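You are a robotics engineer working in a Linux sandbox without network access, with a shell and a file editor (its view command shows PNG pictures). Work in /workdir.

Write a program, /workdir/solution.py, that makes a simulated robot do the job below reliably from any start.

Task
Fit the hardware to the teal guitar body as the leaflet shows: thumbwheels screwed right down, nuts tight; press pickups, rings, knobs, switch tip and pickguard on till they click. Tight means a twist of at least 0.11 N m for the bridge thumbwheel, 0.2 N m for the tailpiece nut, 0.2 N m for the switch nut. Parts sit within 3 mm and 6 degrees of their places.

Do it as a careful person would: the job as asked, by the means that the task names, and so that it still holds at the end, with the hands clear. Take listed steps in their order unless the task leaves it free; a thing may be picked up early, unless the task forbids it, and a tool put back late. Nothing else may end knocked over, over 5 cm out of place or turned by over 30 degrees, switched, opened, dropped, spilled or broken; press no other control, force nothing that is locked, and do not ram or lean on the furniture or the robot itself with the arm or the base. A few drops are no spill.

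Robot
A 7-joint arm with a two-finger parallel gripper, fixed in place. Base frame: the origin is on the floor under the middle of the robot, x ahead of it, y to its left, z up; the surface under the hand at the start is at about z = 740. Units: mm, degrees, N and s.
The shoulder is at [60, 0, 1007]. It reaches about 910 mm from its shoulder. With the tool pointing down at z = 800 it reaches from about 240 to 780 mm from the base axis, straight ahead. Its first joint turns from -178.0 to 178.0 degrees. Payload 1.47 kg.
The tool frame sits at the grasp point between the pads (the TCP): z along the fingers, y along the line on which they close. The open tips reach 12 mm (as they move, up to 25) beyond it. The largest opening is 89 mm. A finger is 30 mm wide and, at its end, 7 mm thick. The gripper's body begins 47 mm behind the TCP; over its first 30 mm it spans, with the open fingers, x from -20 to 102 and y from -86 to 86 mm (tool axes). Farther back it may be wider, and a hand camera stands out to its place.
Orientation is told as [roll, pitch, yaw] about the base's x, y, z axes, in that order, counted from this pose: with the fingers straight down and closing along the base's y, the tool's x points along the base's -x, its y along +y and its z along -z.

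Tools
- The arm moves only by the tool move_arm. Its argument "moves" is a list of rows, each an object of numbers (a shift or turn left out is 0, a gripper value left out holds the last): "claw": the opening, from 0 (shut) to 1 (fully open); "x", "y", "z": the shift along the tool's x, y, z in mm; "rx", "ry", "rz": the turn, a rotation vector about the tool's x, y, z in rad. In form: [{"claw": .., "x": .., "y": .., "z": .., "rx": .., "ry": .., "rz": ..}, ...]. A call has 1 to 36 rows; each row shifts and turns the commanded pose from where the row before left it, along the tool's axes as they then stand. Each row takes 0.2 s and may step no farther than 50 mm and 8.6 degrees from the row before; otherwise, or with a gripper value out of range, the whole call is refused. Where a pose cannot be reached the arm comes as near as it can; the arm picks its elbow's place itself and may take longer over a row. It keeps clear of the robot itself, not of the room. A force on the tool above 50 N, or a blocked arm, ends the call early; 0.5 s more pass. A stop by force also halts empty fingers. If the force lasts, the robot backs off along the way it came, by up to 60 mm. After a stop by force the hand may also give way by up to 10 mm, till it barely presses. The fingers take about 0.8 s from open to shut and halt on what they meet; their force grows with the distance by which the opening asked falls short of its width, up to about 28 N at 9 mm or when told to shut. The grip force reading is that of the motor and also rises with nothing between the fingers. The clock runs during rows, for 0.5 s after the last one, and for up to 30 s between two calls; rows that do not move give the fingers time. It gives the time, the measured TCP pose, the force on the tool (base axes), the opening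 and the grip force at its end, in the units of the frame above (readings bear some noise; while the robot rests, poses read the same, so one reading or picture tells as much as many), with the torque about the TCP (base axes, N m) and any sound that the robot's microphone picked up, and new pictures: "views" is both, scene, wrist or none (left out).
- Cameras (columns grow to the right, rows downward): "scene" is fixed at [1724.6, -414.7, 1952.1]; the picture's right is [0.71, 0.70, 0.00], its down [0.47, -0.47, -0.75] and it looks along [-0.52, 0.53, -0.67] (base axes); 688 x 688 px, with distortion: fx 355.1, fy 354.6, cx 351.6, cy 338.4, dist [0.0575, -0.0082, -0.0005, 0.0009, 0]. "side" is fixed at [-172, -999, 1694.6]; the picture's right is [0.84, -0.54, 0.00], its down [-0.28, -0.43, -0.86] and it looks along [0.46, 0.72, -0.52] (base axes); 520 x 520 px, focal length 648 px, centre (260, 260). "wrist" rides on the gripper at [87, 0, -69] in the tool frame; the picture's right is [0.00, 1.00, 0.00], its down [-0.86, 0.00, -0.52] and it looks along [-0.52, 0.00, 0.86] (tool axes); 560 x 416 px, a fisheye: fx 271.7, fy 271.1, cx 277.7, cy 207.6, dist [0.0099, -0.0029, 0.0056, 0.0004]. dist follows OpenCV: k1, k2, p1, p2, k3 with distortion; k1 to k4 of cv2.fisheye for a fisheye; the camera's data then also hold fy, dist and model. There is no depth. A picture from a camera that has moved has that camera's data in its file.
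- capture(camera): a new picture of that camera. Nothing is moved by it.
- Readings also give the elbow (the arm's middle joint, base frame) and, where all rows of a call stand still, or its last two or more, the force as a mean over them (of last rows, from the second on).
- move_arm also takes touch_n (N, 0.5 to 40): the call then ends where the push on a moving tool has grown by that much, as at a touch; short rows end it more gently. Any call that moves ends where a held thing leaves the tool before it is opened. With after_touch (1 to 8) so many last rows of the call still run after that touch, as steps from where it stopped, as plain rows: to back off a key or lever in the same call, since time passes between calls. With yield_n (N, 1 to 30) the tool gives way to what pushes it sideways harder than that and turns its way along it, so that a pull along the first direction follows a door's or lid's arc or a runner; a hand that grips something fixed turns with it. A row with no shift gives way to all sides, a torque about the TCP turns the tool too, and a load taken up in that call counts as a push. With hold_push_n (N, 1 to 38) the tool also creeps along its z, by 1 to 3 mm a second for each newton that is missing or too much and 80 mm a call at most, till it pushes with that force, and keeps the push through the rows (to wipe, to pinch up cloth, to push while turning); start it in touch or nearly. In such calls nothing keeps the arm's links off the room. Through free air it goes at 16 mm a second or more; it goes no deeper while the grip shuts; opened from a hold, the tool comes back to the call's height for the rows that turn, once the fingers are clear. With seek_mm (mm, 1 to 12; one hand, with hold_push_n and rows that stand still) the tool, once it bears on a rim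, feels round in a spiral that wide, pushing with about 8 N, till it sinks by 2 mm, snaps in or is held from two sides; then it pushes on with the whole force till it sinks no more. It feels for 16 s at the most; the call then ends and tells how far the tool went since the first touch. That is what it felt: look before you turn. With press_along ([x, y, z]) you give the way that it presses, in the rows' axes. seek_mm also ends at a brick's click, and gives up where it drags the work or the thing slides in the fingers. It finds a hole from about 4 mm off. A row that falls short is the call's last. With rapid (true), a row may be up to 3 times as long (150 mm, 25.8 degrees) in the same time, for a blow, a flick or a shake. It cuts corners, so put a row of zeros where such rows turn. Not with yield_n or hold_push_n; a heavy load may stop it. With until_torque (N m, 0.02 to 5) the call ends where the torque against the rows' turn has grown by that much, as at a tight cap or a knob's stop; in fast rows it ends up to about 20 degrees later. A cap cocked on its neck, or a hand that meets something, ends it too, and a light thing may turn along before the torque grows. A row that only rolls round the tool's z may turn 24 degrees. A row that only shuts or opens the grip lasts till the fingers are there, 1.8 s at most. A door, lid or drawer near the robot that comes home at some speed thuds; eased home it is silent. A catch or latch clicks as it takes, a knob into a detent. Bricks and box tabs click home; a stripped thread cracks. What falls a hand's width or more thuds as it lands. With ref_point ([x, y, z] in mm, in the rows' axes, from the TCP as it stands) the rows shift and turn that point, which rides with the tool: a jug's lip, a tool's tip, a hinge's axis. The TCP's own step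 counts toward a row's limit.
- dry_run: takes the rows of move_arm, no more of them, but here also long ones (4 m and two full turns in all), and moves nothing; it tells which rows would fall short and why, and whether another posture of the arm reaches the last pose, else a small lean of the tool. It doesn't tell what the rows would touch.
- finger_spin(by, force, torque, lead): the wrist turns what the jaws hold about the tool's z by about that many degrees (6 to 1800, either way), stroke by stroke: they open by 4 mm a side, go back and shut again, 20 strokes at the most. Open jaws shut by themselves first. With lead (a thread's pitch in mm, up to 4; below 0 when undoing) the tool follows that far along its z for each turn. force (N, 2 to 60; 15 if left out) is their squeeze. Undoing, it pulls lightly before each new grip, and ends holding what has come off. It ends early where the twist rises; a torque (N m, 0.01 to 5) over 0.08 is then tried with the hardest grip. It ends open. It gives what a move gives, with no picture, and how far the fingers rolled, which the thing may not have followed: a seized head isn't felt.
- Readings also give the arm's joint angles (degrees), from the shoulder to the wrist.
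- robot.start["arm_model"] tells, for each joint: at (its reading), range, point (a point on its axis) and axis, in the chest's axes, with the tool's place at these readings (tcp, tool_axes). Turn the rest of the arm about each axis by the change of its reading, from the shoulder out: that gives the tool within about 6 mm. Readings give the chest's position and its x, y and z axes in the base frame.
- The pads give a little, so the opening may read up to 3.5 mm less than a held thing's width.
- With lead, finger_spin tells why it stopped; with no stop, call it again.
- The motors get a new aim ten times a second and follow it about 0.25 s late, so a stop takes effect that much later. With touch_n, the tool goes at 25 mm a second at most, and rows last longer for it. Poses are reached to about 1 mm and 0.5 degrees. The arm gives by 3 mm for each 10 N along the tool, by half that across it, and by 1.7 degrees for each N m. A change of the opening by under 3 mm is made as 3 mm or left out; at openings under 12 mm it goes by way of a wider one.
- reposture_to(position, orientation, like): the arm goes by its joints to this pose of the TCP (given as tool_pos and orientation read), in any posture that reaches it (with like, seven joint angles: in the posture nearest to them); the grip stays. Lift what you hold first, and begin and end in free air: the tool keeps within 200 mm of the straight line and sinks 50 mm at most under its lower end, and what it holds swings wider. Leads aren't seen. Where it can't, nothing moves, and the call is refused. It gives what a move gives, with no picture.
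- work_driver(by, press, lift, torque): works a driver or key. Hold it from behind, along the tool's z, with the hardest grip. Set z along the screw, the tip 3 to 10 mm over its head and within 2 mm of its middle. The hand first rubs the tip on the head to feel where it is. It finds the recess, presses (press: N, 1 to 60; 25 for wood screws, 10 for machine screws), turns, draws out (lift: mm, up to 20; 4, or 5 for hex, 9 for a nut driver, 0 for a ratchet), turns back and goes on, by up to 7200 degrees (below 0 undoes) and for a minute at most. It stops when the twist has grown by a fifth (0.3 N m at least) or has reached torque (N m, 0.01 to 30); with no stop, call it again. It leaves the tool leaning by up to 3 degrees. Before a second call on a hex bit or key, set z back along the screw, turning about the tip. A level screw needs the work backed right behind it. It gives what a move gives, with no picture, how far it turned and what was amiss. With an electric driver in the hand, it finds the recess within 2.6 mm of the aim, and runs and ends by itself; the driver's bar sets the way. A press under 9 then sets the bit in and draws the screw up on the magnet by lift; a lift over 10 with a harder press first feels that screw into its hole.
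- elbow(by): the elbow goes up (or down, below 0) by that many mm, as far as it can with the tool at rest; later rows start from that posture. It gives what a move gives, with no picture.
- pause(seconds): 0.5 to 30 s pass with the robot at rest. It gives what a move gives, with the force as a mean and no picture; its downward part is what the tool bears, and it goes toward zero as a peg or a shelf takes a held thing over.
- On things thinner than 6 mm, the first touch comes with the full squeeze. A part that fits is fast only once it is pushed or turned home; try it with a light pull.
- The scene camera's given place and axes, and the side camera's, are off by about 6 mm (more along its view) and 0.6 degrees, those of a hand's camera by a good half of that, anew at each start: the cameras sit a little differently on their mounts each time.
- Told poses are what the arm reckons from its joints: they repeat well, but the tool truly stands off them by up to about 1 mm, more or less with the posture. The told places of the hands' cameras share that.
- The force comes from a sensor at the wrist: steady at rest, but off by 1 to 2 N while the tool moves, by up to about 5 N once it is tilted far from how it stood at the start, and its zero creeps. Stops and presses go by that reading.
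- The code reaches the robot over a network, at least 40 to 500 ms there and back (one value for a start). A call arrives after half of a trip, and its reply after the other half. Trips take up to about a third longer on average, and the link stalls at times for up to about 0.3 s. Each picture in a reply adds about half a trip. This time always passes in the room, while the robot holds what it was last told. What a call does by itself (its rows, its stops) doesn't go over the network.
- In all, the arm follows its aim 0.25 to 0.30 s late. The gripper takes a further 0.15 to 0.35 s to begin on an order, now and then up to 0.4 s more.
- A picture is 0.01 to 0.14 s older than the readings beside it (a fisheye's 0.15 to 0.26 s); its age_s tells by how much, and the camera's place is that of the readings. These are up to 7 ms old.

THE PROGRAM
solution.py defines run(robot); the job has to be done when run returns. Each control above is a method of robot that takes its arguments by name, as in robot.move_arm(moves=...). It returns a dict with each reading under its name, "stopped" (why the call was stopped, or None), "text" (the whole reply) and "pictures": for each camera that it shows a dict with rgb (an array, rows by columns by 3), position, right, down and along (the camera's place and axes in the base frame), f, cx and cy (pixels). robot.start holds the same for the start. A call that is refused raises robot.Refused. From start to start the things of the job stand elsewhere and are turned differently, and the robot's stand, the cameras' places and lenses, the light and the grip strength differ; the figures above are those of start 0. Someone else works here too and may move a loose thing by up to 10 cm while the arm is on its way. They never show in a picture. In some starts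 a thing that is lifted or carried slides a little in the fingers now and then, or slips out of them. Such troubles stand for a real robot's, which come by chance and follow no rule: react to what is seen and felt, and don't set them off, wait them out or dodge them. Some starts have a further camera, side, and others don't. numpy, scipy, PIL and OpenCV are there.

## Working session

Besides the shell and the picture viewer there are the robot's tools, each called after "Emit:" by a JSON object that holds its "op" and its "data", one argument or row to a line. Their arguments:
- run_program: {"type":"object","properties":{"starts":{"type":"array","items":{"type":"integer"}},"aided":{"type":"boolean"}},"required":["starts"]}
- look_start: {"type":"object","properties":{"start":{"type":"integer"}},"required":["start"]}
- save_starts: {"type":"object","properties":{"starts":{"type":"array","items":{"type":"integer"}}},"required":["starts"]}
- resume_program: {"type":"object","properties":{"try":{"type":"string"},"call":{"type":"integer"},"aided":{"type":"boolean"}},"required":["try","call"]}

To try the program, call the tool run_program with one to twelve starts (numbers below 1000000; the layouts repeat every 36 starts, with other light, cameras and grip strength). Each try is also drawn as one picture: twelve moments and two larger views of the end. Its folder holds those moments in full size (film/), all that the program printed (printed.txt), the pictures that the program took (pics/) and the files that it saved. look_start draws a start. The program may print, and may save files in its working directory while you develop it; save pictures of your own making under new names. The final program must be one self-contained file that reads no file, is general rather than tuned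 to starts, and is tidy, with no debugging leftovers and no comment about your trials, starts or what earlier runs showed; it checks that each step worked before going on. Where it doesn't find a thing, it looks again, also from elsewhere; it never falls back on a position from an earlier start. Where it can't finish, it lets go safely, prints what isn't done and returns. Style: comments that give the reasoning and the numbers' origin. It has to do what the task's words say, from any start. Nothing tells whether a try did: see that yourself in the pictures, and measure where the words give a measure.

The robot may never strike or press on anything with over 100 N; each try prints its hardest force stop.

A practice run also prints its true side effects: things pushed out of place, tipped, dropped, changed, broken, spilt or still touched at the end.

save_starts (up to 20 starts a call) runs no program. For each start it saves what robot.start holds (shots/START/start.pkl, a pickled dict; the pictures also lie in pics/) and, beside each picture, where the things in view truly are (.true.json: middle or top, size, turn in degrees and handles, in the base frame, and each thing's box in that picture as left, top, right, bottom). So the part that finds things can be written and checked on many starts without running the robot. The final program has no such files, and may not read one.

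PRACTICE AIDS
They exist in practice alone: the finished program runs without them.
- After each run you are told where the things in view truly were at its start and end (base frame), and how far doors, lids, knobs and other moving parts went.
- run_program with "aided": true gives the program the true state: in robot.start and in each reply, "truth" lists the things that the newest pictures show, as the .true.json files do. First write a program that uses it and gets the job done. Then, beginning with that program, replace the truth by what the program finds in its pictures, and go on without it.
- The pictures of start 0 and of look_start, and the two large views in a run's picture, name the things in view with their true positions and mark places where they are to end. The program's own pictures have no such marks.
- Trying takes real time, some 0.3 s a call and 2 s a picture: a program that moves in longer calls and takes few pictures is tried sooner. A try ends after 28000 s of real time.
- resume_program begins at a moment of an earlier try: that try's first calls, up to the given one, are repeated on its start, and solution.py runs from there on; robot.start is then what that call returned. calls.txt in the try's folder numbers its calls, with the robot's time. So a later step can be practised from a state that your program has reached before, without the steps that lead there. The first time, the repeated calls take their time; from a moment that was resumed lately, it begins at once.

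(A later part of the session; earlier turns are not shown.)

```bash
cd /workdir; cat dev/lab.py dev/mock.py dev/dbg.py; cat solution.py; cat /tmp/t9.py; ls runs | tail -30; ls runs/015_start360 runs/015_start360/pics | head -60
```

```text
"experiment helpers"
import os, time
from p5_arm import *
from dbg import *
class Lab(Arm):
    def __init__(s,robot):
        super().__init__(robot); s.pics=[]; s.n=0; s.verbose=False; s.tag=''
    def call(s,name,**kw):
        r=super().call(name,**kw); s.n+=1
        if s.verbose or (r['stopped'] and 'as was asked' not in r['stopped']) or s.extra(): s.say(name)
        return r
    def extra(s): return [l for l in s.last['text'].split('\n') if l and not l.startswith(('time_s','tool_pos','orientation','force','mean force','torque','grip','joint','elbow','chest','truth','stops so far')) and 'as was asked' not in l]
    def say(s,tag=''):
        r=s.last; extra=s.extra()
        print(f"#{s.n} {tag} t={r['time_s']:.0f} p={s.T[:3,3]} F={s.force} M={np.array(r['torque'])} w={r['grip_width']} g={r['gripper_force']}",' | '.join(extra)[:420])
    def look(s,tag=None):
        r=s.robot.capture(camera='wrist'); s.n+=1; c=r['pictures']['wrist']; s.truth=r.get('truth')
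        pic=Picture(c,s.width,s.eye); told=s.told
        s.offsets.append(np.r_[pic.tool[:3,3]-told[:3,3],rotvec(pic.tool[:3,:3]@told[:3,:3].T)])
        c['width']=s.width; c['tag']=tag or s.tag; c['n']=s.n; c['truth']=s.truth; s.pics.append(c); return pic
    def save(s,**state):
        pickle.dump(s.pics,open('pics.pkl','wb')); pickle.dump(dict(mount=s.eye.mount,offsets=s.offsets,**state),open('state.pkl','wb'))
    def load(s,run):
        d=pickle.load(open(f'/workdir/runs/{run}/state.pkl','rb')); s.eye.mount=d['mount']; s.offsets=d['offsets']; return d
    def views(s,P,n=3): return s.orbit(np.array(P,float))
    def calibrate(s,B):
        s.tag='cal'; pics=s.orbit(apply(B,(-35,30,0)),125,(-135,-45,45,135)); s.tag=''
        B,q=fit(pics,BODY,B,(14,10,8,6,4,3,2,2),sigma=(20,20,.2,.3,.3,10),eye=s.eye)
        print('body',show(B),q,'mount',show(s.eye.mount)); return B
from p6_grasp import *
import itertools
def surface(shape):
    return shape.points
def ground(P,z,r=260):
    g=np.r_[np.stack(np.meshgrid(np.arange(-60,61,2.),np.arange(-60,61,2.)),-1).reshape(-1,2),np.stack(np.meshgrid(np.arange(-r,r,12.),np.arange(-r,r,12.)),-1).reshape(-1,2)]
    return np.c_[g+P[:2],np.full(len(g),z)]
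def multi(pics,kind,centre,Rs):
    s=SHAPES[kind]; mid=(s.points.min(0)+s.points.max(0))/2; out=[]
    for R in Rs:
        out.append(fit(pics,s,pose(np.array(centre,float)-R@mid,R),sigma=(6,6,6,10,10,10)))
    T,q=max(out,key=lambda o:o[1]); print(kind,show(T),'q %.2f'%q,'next %.2f'%sorted([0]+[o[1] for o in out])[-2]); return T
def plan(a,kind,P,src,targets,dst,leans,play=8):
    c=[]
    for g in grasps(kind,P,leans):
        g=g.backed(-headroom(P@g.G,src,g.width,min(89,g.width+play)))
        if g.bite()<2.4: continue
        c.append((cost(g,P),g))
    c.sort(key=lambda x:x[0]); best=None
    for k,g in c:
        if best and k>best[0]: break
        q=a.posture(P@g.G)
        if q is None or abs(q[6])>155: continue
        for D in targets:
            h=g.backed(-headroom(D@g.G,dst,g.width,g.width+4))
            if h.bite()<2.4: continue
            kk=cost(h,P)+((angle((D@h.G)[:3,2],-Z))/40)**2
            if best and kk>=best[0]-.01: continue
            q=a.posture(D@h.G)
            if q is None or abs(q[6])>155 or abs(q[4])>120 or q[3]>150: continue
            best=(kk,h,D)
    if best: print('plan',kind,len(c),'cost %.2f lean %d bite %.1f'%(best[0],best[1].lean,best[1].bite()),'H',show(inv(best[1].G)))
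    return best[1:]
def cost(g,P):
    off=g.cover().mean(0)-apply(inv(g.G),g.patch.mean(0))
    return (angle((P@g.G)[:3,2],-Z)/40)**2+6/g.bite()+np.linalg.norm(off)/20+abs(g.cover()[:,0].mean())/20
def pick(a,kind,P,g,play=8):
    T=P@g.G; a.travel(T@pose(-25*Z)); a.call('move_arm',moves=[{'claw':min(1,(g.width+play)/89)}])
    a.move(T,step=5,touch_n=4); a.call('move_arm',moves=[{'claw':0}]); a.say('gripped '+kind)
    H=inv(g.G); a.shift(30*Z); pic=a.look('held '+kind)
    Q,q=fit([pic],SHAPES[kind],pic.tool@H,(4,3,2,2),sigma=(1,1,.5,2,2,2)); print('   in hand',show(inv(pic.tool@H)@Q),'q %.2f'%q,'F',a.force)
    return H
def hover(a,kind,H,B,D,up,fitted=()):
    a.travel(shifted(B@D@inv(H),up*Z)); pic=a.look('hover '+kind)
    B2,q=fit([pic],BODY,B,(5,3,2,2),sigma=(3,3,.1,.1,.1,1),others=[(SHAPES[kind],pic.tool@H)]+[(SHAPES[k],B@d) for k,d in fitted])
    Q,q2=fit([pic],SHAPES[kind],pic.tool@H,(4,3,2,2),sigma=(1,1,.5,2,2,2))
    print('   body moved',show(inv(B)@B2),'q %.2f'%q,'in hand',show(inv(pic.tool@H)@Q),'q %.2f'%q2)
    H[:3,3]=(inv(pic.tool)@Q)[:3,3]*(1,.5,0)+H[:3,3]*(0,.5,1); a.move(shifted(B2@D@inv(H),up*Z)); return B2
def where(a,B,H,tag=''): print('   ',tag,'part in body',show(inv(B)@a.T@H),'F',a.force)
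def told(a,name): print('    truth',[(t['centre'],t['yaw'],t['tilt']) for t in a.truth if t['name']==name and t['centre'][2]>775])
def getrun(run):
    st=pickle.load(open(f'/workdir/runs/{run}/state.pkl','rb')); e=Eye(); e.mount=st['mount']; p,_=load(run,e)
    g=np.stack(np.meshgrid(np.arange(270,420,6.),np.arange(-250,250,6.),740.),-1).reshape(-1,3); e.wood=st.get('wood',np.median(log_colour(p[0].sample(p[0].rgb,p[0].project(g))),0)); return p,st
"kinematic stand-in for the robot"
import pickle, copy
from p5_arm import *
class Refused(Exception): pass
class Mock:
    Refused=Refused
    def __init__(s,n=0):
        s.start=pickle.load(open(f'/workdir/shots/{n}/start.pkl','rb')); s.k=Arm(s); s.k.limits=s.k.limits+(-3,3)
        s.q=np.array(s.start['joint angles'],float); s.T=s.k.told; s.w=89.; s.t=0; s.low=1e9; s.path=[]
    def reply(s,stopped=None):
        return {'stopped':stopped,'text':'','time_s':s.t,'tool_pos':s.T[:3,3].tolist(),'orientation':Rotation.from_matrix(s.T[:3,:3]@DOWN).as_euler('xyz',degrees=True).tolist(),'force':[0,0,0],'torque':[0,0,0],'grip_width':s.w,'gripper_force':0,'joint angles':s.q.tolist()}
    def move_arm(s,moves,**kw):
        assert 1<=len(moves)<=36
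        for m in moves:
            if 'claw' in m: s.w=89*m['claw']
            s.T=s.T@pose([m.get(k,0) for k in 'xyz'],cv2.Rodrigues(np.array([m.get(k,0.) for k in ('rx','ry','rz')],float))[0])
            q=s.k.posture(s.T,s.q); s.t+=.2
            if q is None: raise RuntimeError('row out of reach %s %s'%(s.T[:3,3],s.q))
            s.q=q; s.path.append(s.T)
        s.t+=.8; return s.reply()
    def reposture_to(s,position,orientation,like):
        T=pose(position,Rotation.from_euler('xyz',orientation,degrees=True).as_matrix()@DOWN); q=s.k.posture(T,np.array(like))
        if q is None: raise Refused('no')
        s.path+=[s.k.forward(x)[0] for x in np.linspace(s.q,q,12)]
        s.t+=1+np.abs(q-s.q).max()/45; s.q=q; s.T=T; return s.reply()
    def capture(s,camera):
        c=dict(s.start['pictures']['wrist']); C=s.T@MOUNT
        c.update(position=C[:3,3],right=C[:3,0],down=C[:3,1],along=C[:3,2]); return {'pictures':{'wrist':c}}
import pickle, numpy as np, cv2
from p3_pic import *
np.set_printoptions(precision=2,suppress=True,linewidth=170)
def load(run,eye=None,name='pics.pkl'):
    eye=eye or Eye(); out=[]
    for c in pickle.load(open(f'/workdir/runs/{run}/{name}','rb')):
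        p=Picture(c,c['width'],eye); p.tag=c.get('tag'); p.data=c; out.append(p)
    return out,eye
def lift(im): return np.clip((im/255.)**0.6*270,0,255).astype('uint8')
def draw(pic,items,centre=None,r=None,out=460,text='',dots=True):
    if centre is None: centre=items[0][1][:3,3]
    u,v=pic.project(np.array(centre,float)); 
    if r is None: r=1.15*max(np.abs(pic.project(apply(T,s.points))-(u,v)).max() for s,T in items[:1])+4
    k=out/(2*r); M=np.array([[1/k,0,u-r],[0,1/k,v-r]])
    im=lift(cv2.warpAffine(pic.rgb,M,(out,out),flags=cv2.INTER_CUBIC|cv2.WARP_INVERSE_MAP))
    for s,T in items:
        e=edge_terms(pic,s,T,2)
        if e is None or not dots: continue
        for p,m,f in zip(e['pixels'],e['miss'],e['found']):
            col=(0,255,0) if abs(m)<.8 and f>.5 else (255,0,0)
            q=(p-(u-r,v-r))*k; cv2.circle(im,(int(q[0]*8),int(q[1]*8)),8,col,-1,cv2.LINE_AA,3)
    cv2.putText(im,str(text),(4,16),0,.55,(255,255,0),1,cv2.LINE_AA)
    return im
def sheet(ims,cols=4,name='/workdir/v/a.png'):
    ims=list(ims)
    while len(ims)%cols: ims.append(ims[0]*0)
    cv2.imwrite(name,np.vstack([np.hstack(ims[i:i+cols]) for i in range(0,len(ims),cols)])[...,::-1])
def plane(pic,T,u0,u1,v0,v1,res,grid=10):
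    "picture on the xy plane of T; x right, y up"
    xs=np.arange(u0,u1,res); ys=np.arange(v1,v0,-res)
    P=apply(T,np.stack(np.broadcast_arrays(xs[None,:],ys[:,None],0.),-1))
    im=lift(cv2.remap(pic.rgb,pic.project(P).astype(np.float32),None,cv2.INTER_CUBIC))
    if grid:
        for x in np.arange(np.ceil(u0/grid)*grid,u1,grid):
            for y in np.arange(np.ceil(v0/grid)*grid,v1,grid):
                cv2.circle(im,(int(round((x-u0)/res)),int(round((v1-y)/res))),2 if x==0 or y==0 else 1,(0,255,255) if x==0 or y==0 else (255,0,0),-1)
    return im
def show(T): 
    return np.r_[T[:3,3],Rotation.from_matrix(T[:3,:3]).as_euler('xyz',degrees=True)]
from scipy.spatial import cKDTree
def fitdims(builder,par,insts,reaches=(3,3,2,2,1.5,1.5),fixed=(),sig=1.5,verbose=True):
    "insts: list of [pics,T,sigma6]; poses are updated in place"
    par=dict(par); names=[k for k in par if k not in fixed]; p0=np.array([par[k] for k in names],float); n=len(names)
    for reach in reaches:
        s=builder(**par); D=[]
        for k in names:
            s2=builder(**{**par,k:par[k]+0.013}); nn=cKDTree(s2.points).query(s.points)[1]
            d=(s2.points[nn]-s.points)/0.013; d[np.linalg.norm(d,axis=1)>6]=0; D.append(d)
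        D=np.array(D); rows=[];miss=[];w0=[]; hold=[np.full(n,1/sig**2)]
        for j,(pics,T,sg) in enumerate(insts):
            hold.append(1/(np.array(sg,float)*np.r_[1,1,1,np.radians([1,1,1])])**2)
            for pic in pics:
                e=edge_terms(pic,s,T,reach)
                if e is None: continue
                r=np.zeros((len(e['miss']),n+6*len(insts)))
                r[:,:n]=np.einsum('kni,ni->nk',D[:,e['index']],e['pull']@T[:3,:3])
                r[:,n+6*j:n+6*j+6]=np.c_[e['pull'],np.cross(e['points']-T[:3,3],e['pull'])]
                rows.append(r);miss.append(e['miss']);w0.append(e['found']*e['size'])
        J,miss,w0=map(np.concatenate,(rows,miss,w0)); hold=np.concatenate(hold); step=np.zeros(J.shape[1])
        back=np.zeros(J.shape[1]); back[:n]=p0-[par[k] for k in names]
        for sc in (.6,.5,.4,.4):
            w=w0/(1+((miss-J@step)/(sc*reach))**2)**2
            H=(J.T*w)@J+np.diag(hold); step=np.linalg.solve(H,(J.T*w)@miss+hold*back)
        for i,k in enumerate(names): par[k]+=step[i]
        for j,it in enumerate(insts): it[1]=nudged(it[1],step[n+6*j:n+6*j+6])
    sd=np.sqrt(np.diag(np.linalg.inv(H)))[:n]
    if verbose: print(' '.join(f'{k}={par[k]:.2f}({e:.2f})' for k,e in zip(names,sd)),'q=%.2f'%((w0*np.exp(-.5*(miss/.8)**2)).sum()/w0.sum()))
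    return par
import sys; sys.path.insert(0,'/workdir/dev')
from lab import *
def run(robot):
    a=Lab(robot); tr=robot.start['truth']; sys.stdout=open('log.txt','w',buffering=1); things=list(tr); st={}
    try:
        a.tag='first'; a.look()
        st['B']=B=a.calibrate(pose((tr[0]['centre'][0]+4.2,tr[0]['centre'][1]+2.9,784),turn(Z,tr[0]['yaw']+90)))
        for s in (1,-1):
            for x in (430,630):
                a.tag='survey'; a.orbit(np.array((x,B[1,3]+s*330,745.)),215)
        def merge():
            for c in a.pics:
                for t in c['truth']:
                    if not any(t['name']==u['name'] and np.linalg.norm(np.subtract(t['centre'],u['centre']))<8 for u in things): things.append(t)
        merge(); pl=[t for t in tr if t['name']=='control plate'][0]['centre']
        if not any('guard' in t['name'] for t in things): things.append(dict(name='pickguard',centre=[pl[0]-16,pl[1]-690,761],fake=1))
        todo=sorted([t for t in things if t['name']!='guitar body' and t['centre'][2]<800 and 250<t['centre'][0]<800 and abs(t['centre'][1])<560],key=lambda t:t['centre'][1])
        print([t['name'] for t in things])
        for k,t in enumerate(todo):
            a.tag=(t['name'],tuple(t['centre'])); a.orbit(np.array(t['centre'],float)+np.r_[np.random.randn(2)*3,0])
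    except Exception as e:
        import traceback; traceback.print_exc(file=sys.stdout)
    finally: a.save(things=things,**st)
import os; os.environ['OMP_NUM_THREADS']=os.environ['OPENBLAS_NUM_THREADS']='1'
import sys; sys.path.insert(0,'/workdir/dev')
from lab import *
from p7_find import *
cv2.setNumThreads(1)
K={'guitar bridge':'bridge','bridge thumbwheel':'thumbwheel','pickup ring':'ring','dome knob':'knob'}
import p7_find
ALL=[]; _s=p7_find.search
def s2(*a,**k):
    r=_s(*a,**k); ALL.append(r[0]); return r
p7_find.search=s2
def one(run):
    ALL.clear()
    pics,st=getrun(run); P=[p for p in pics if p.tag in('survey','cal')]; t0=time.time(); B=st['B']
    maps,seen=mosaic(P,752.,set(COLOURS.values())|{'wood','teal','felt'}); t1=time.time()
    raised,free=zones(maps)
    out,riv=identify(P,maps,free,{k:COUNTS.get(k,1) for k in SHAPES}); txt=''
    mid=lambda c:apply(c.T,SHAPES[c.kind].middle)
    same=lambda c,t:K.get(t['name'],t['name'])==c.kind and np.linalg.norm(mid(c)-t['centre'])<(15 if t.get('fake') else 6)
    for c in out:
        true=any(same(c,t) for t in st['things'])
        if (not true and c.kind!='knob') or c.quality<.52 or c.hue<.55: txt+=f' | {c.kind} {mid(c).round()} q {c.quality:.2f} hue {c.hue:.2f} m {c.merit:.0f} {true}'
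    miss=[(t['name'],t['centre'],'free %d'%free[tuple(cells(t['centre']).astype(int)[::-1])],[f'{c.kind} q{c.quality:.2f} h{c.hue:.2f} m{c.merit:.0f}' for c in ALL if np.linalg.norm(mid(c)-t['centre'])<12]) for t in st['things'][1:] if not any(same(c,t) for c in out)]
    print(run,len(out),'missed',miss,'t %.0f'%(time.time()-t1),txt,flush=True)
    return dict(run=run,parts=[tuple(o) for o in out],maps={k:(v*255).astype('uint8') for k,v in maps.items()},seen=seen,B=B,raised=raised,free=free,things=st['things'])
if __name__=='__main__':
    import multiprocessing as mp,glob
    R=mp.Pool(2).map(one,sorted(os.path.basename(r) for g in sys.argv[1:] for r in glob.glob('/workdir/runs/'+g)),1); pickle.dump(R,open('/tmp/survey.pkl','wb'))
013_start108
013_start144
013_start180
013_start216
013_start36
013_start72
014_start103
014_start123
014_start37
014_start41
014_start43
014_start46
014_start56
014_start65
014_start69
014_start74
014_start85
014_start99
015_start360
015_start361
015_start362
015_start363
015_start364
015_start365
015_start366
015_start367
015_start368
015_start369
015_start370
015_start371
runs/015_start360:
calls.txt
film
film.png
log.txt
pics
pics.pkl
printed.txt
solution.py
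state.pkl

runs/015_start360/pics:
000_scene.json
000_scene.png
000_side.json
000_side.png
000_wrist.json
000_wrist.png
001_wrist.json
001_wrist.png
004_wrist.json
004_wrist.png
007_wrist.json
007_wrist.png
009_wrist.json
009_wrist.png
011_wrist.json
011_wrist.png
015_wrist.json
015_wrist.png
017_wrist.json
017_wrist.png
020_wrist.json
020_wrist.png
023_wrist.json
023_wrist.png
026_wrist.json
026_wrist.png
028_wrist.json
028_wrist.png
032_wrist.json
032_wrist.png
034_wrist.json
034_wrist.png
037_wrist.json
037_wrist.png
041_wrist.json
041_wrist.png
043_wrist.json
043_wrist.png
046_wrist.json
046_wrist.png
049_wrist.json
049_wrist.png
052_wrist.json
052_wrist.png
054_wrist.json
054_wrist.png
060_wrist.json
060_wrist.png
```

```bash
cd /workdir; cat dev/exp2.py; cat start0/pics/000_wrist.true.json 2>/dev/null | head -50; ls; ls shots | head -80
```

```text
import sys; sys.path.insert(0,'/workdir/dev')
from lab import *
def run(robot):
    a=Lab(robot); tr=robot.start['truth']; S=int(os.getcwd().split('start')[-1]); sys.stdout=open('log.txt','w',buffering=1)
    st=dict(B=a.calibrate(pose((tr[0]['centre'][0]+4.2,tr[0]['centre'][1]+2.9,784),turn(Z,tr[0]['yaw']+90))),fitted=[])
    def bodypts(): 
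        B=st['B']; return np.concatenate([ground(B[:3,3]+(-40,0,0),784),apply(B,BODY.points)]+[apply(B@d,SHAPES[k].points) for k,d in st['fitted']]+[ground(apply(B,(-80,90,0)),784,20),ground(apply(B,(-80,-90,0)),784,20),ground(apply(B,(40,100,0)),784,20)])
    def get(kind,c,Rs,z,D,yaws,leans=(0,),up=26,pics=None):
        P=multi(pics or a.views(np.array(c,float)),kind,c,Rs); B=st['B']
        g,W=plan(a,kind,P,ground(P[:3,3],z),[B@D@pose(R=turn(Z,y)) for y in yaws],bodypts(),leans)
        H=pick(a,kind,P,g); D=inv(B)@W; st['B']=hover(a,kind,H,B,D,up,st['fitted']); st['fitted'].append((kind,D)); st['H']=H; st['w']=g.width
        a.shift(-(up+4)*Z,step=2,touch_n=3); where(a,st['B'],H,'touch')
        if kind in ('thumbwheel','tailpiece nut','switch nut') and (inv(st['B'])@a.T@H)[2,3]>D[2,3]+9:
            a.call('move_arm',moves=[{}]*3,hold_push_n=8,seek_mm=3); where(a,st['B'],H,'seek')
        return H
    def release():
        a.call('move_arm',moves=[{'claw':(st['w']+4)/89}]); a.shift(35*Z); a.look('after')
    def push(n,total=14):
        for k in range(total):
            a.shift(-1.0*Z,still=2); print('      z %.1f'%(inv(st['B'])@a.T@st['H'])[2,3],a.force)
            if a.force[2]>n: break
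    def stage(kind,c,Rs,z):
        P=multi(a.views(np.array(c,float)),kind,c,Rs); spot=np.array((400,-60,740.))
        g,D=plan(a,kind,P,ground(P[:3,3],z),[pose(spot,turn(Z,y)) for y in range(0,360,30)],ground(spot,740),range(-105,106,5))
        H=pick(a,kind,P,g); a.travel(shifted(D@inv(H),10*Z)); a.shift(-14*Z,step=2,touch_n=2); print('   put',show(a.T@H)); a.look('put')
        a.call('move_arm',moves=[{'claw':min(1,(g.width+10)/89)}]); a.move(a.T@pose(-30*Z)); return D
    def spin(tq,lead=1):
        for k in range(3):
            r=a.call('finger_spin',by=1800,force=15,torque=tq,lead=lead); a.say('spin'); 
            if 'twist' in r['text']: break
    def press(top,w=0,yaw=None,at=(0,0)):
        kind,D=st['fitted'][-1]; W=st['B']@D; R=a.T[:3,:3] if yaw is None else tool_axes(yaw); a.call('move_arm',moves=[{'claw':w/89}])
        T=pose(apply(W,(*at,top))+(finger_reach(w)+8)*Z,R); a.move(T); a.shift(-14*Z,step=2,touch_n=2)
        z=lambda: apply(inv(st['B']),a.T[:3,3])[2]-finger_reach(w)
        print('    press touch, tips at %.1f'%z())
        for k in range(14):
            a.shift(-2*Z,step=1,still=1); print('      %.1f'%z(),a.force,end='')
            if a.force[2]>43: break
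        a.shift(28*Z); a.shift(-14*Z,step=2,touch_n=2); print('\n    again touch, tips at %.1f'%z()); a.shift(30*Z); a.look('pressed')
    RY=lambda y:[turn(Z,y)]; ROUND=range(0,360,45)
    try:
      if S==0:
        get('thumbwheel',(485,365,752),RY(0),748,pose((-37,73,3)),[-100]); spin(.15); a.look(); told(a,'bridge thumbwheel')
        a.call('move_arm',moves=[{'claw':0}]); a.say('shut')
        for k in range(12): a.call('move_arm',moves=[{'rz':.05},{}]); print('    tq',a.last['torque'][2],a.width)
        a.look(); told(a,'bridge thumbwheel')
        for k in range(16): a.call('move_arm',moves=[{'rz':-.05},{}]); print('    tq',a.last['torque'][2],a.width)
        a.look(); told(a,'bridge thumbwheel')
      if S==36:
        get('knob',(538,365,757),RY(0),748,pose((-94,77,5)),ROUND,up=20); release(); told(a,'dome knob'); press(18); told(a,'dome knob')
        get('ring',(612,-280,752),RY(0),748,pose((0,25,0)),[0,180],up=24); release(); press(8,41); told(a,'pickup ring')
      if S==72:
        get('bridge pickup',(512,-315,761),RY(0),748,pose((0,25,-11.3)),[0,180],up=20); release(); press(27.5); told(a,'bridge pickup')
        get('ring',(612,-280,752),RY(0),748,pose((0,25,0)),[0,180],up=24); release(); press(8,41); told(a,'pickup ring')
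      if S==108:
        get('control plate',(718,365,757.5),[turn(Z,90),turn(Z,-90)],748,pose((-94,49,0),turn(Z,90)),[0],(0,15,-15,30,-30,45,-45),up=32); release(); told(a,'control plate')
        get('switch nut',(485,303,752),RY(0),748,pose((-94,-15,3)),ROUND,up=30); spin(.27); a.look(); told(a,'switch nut')
        a.call('move_arm',moves=[{'claw':0}]); a.say('shut')
        for k in range(12): a.call('move_arm',moves=[{'rz':.05},{}]); print('    tq',a.last['torque'][2],a.width)
      if S==144:
        D=stage('switch tip',(625,308,754),[turn(Z,y)@turn(X,90) for y in range(0,360,30)],748)
        get('switch tip',D[:3,3]+10*Z,RY(0),740,pose((-94,-15,15)),ROUND,up=20); release(); told(a,'switch tip'); press(20); told(a,'switch tip')
      if S==180:
        c=np.array((703.5,-325,761.)); get('pickguard',c,RY(90),748,pose((-79,-93,8.3),turn(Z,90)),[0],(0,15,-15,30,-30,45,-45),up=24); release(); press(3,0,90)
        a.views(apply(st['B'],(-79,-93,8)),3)
        a.travel(viewpoint(apply(st['B'],(-79,-93,5)),180,150,50)); a.look('under')
      if S==216:
        D=stage('middle pickup',(497,-235,757),[turn(Z,172)@turn(X,s) for s in (90,-90)],748)
        get('middle pickup',D[:3,3]+13.5*Z,[D[:3,:3]],740,pose((0,-32,-11.3)),[0,180],up=20); release(); press(27); told(a,'middle pickup')
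    except Exception as e:
        import traceback; traceback.print_exc(file=sys.stdout)
    finally: a.save(**st)
dev
pics
runs
shots
solution.py
start0
v
0
1
10
11
12
13
14
15
16
17
18
19
2
20
21
22
23
24
25
26
27
28
29
3
30
31
32
33
34
35
4
5
6
7
8
9
```

View /workdir/start0/pics/000_wrist.png

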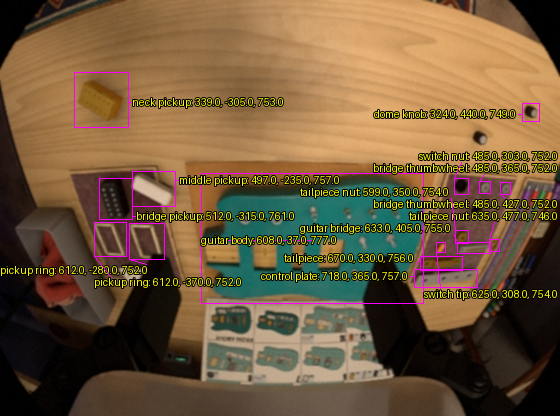

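View /workdir/start0/pics/000_side.png

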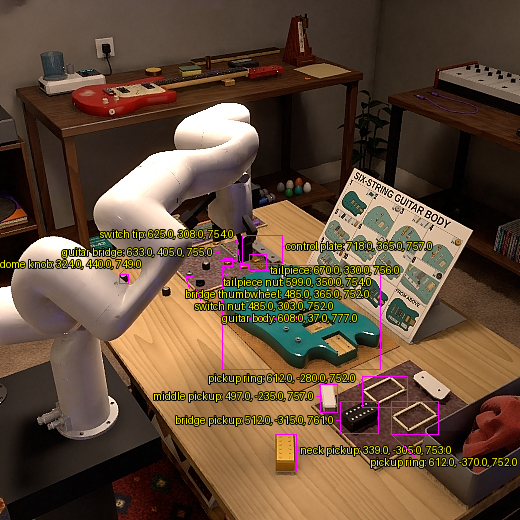

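```bash
cd /workdir; ls -lat v | head -40; ls runs | head -60; cat runs/013_start144/log.txt | head -80
```

```text
total 22668
-rw-r--r-- 1 agent agent  511573 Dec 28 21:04 a.png
-rw-r--r-- 1 agent agent 1873865 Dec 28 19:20 b.png
drwxr-xr-x 2 agent agent    4096 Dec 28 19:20 .
-rw-r--r-- 1 agent agent 1442401 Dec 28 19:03 leaf11.png
-rw-r--r-- 1 agent agent 1406178 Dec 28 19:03 leaf10.png
-rw-r--r-- 1 agent agent 1435186 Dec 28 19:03 leaf9.png
-rw-r--r-- 1 agent agent 1380888 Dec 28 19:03 leaf8.png
-rw-r--r-- 1 agent agent 1493857 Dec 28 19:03 leaf7.png
-rw-r--r-- 1 agent agent 1536373 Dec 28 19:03 leaf6.png
-rw-r--r-- 1 agent agent 1542749 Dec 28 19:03 leaf5.png
-rw-r--r-- 1 agent agent 1505769 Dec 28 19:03 leaf4.png
-rw-r--r-- 1 agent agent 1561083 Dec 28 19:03 leaf3.png
-rw-r--r-- 1 agent agent 1597229 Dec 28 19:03 leaf2.png
-rw-r--r-- 1 agent agent 1601533 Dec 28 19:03 leaf1.png
-rw-r--r-- 1 agent agent 1503917 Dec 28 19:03 leaf0.png
drwxr-xr-x 8 agent agent    4096 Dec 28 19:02 ..
-rw-r--r-- 1 agent agent 2781147 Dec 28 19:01 m.png
003_start3
004_start0
005_start8
006_start8
007_start2
007_start7
008_start0
009_start0
010_start0
011_start0
011_start1
011_start2
011_start3
012_start0
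012_start108
012_start144
012_start180
012_start36
012_start72
013_start0
013_start108
013_start144
013_start180
013_start216
013_start36
013_start72
014_start103
014_start123
014_start37
014_start41
014_start43
014_start46
014_start56
014_start65
014_start69
014_start74
014_start85
014_start99
015_start360
015_start361
015_start362
015_start363
015_start364
015_start365
015_start366
015_start367
015_start368
015_start369
015_start370
015_start371
body [612.64  39.28 784.01   0.09   0.09  -1.01] 0.7570575484859502 mount [ 85.16  -0.42 -67.6  -31.23   0.39  90.  ]
switch tip [ 634.85  305.14  754.77   88.89    0.1  -105.08] q 0.70 next 0.70
plan switch tip 82 cost 5.96 lean -20 bite 3.2 H [  -7.26    0.     34.37 -160.     -0.03   90.09]
#29 gripped switch tip t=53 p=[606.31 312.43 774.24] F=[-1.1   0.73 -1.53] M=[ 0.   -0.34 -0.18] w=11.8 g=27.4 
   in hand [ 0.26 -0.19  1.17 -0.16 -0.51  0.01] q 0.55 F [-1.1   0.69 -1.32]
   put [ 399.26  -59.9   739.62    0.02   -0.1  -179.78]
switch tip [399.51 -58.42 740.91   0.69  -0.27   1.72] q 0.58 next 0.00
plan switch tip 24 cost 0.43 lean 0 bite 15.0 H [  0.     0.    25.48 180.     0.    90.  ]
#56 gripped switch tip t=93 p=[398.85 -58.87 766.08] F=[0.06 0.37 0.03] M=[-0.04  0.    0.01] w=11.8 g=28.3 
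   in hand [ 0.04 -0.2  -0.13 -2.25  0.21 -0.01] q 0.62 F [-0.25  0.17  0.35]
   body moved [ 0.43 -0.66  0.05 -0.05 -0.08  0.  ] q 0.73 in hand [ 0.1  -0.09 -0.15 -1.44  0.04 -0.  ] q 0.58
    touch part in body [-94.31 -15.31  26.95  -0.05  -0.28  -0.05] F [-0.4  0.   0.5]
    truth [([519.0, 26.0, 821.0], -109.0, 2)]
    press touch, tips at 41.9
      41.6 [-0.3 -0.1  2.8]      41.3 [ 0.  -0.1  4.6]      41.2 [-0.2 -0.1  6.8]      41.1 [-2.  -1.1 10.8]      41.0 [-3.5 -1.2 14.6]      40.9 [-4.6 -0.3 17.9]      40.6 [-5.7 -1.  21.8]      40.6 [-6.3 -1.1 23.4]      40.4 [-7.6 -1.2 26.8]      40.2 [-10.3  -1.3  31. ]      40.2 [-12.7  -1.5  35.2]      40.2 [-14.7  -1.7  39.1]      40.1 [-16.7  -1.8  43.1]
    again touch, tips at 40.8
    truth [([519.0, 25.0, 815.0], -109.0, 1)]
```

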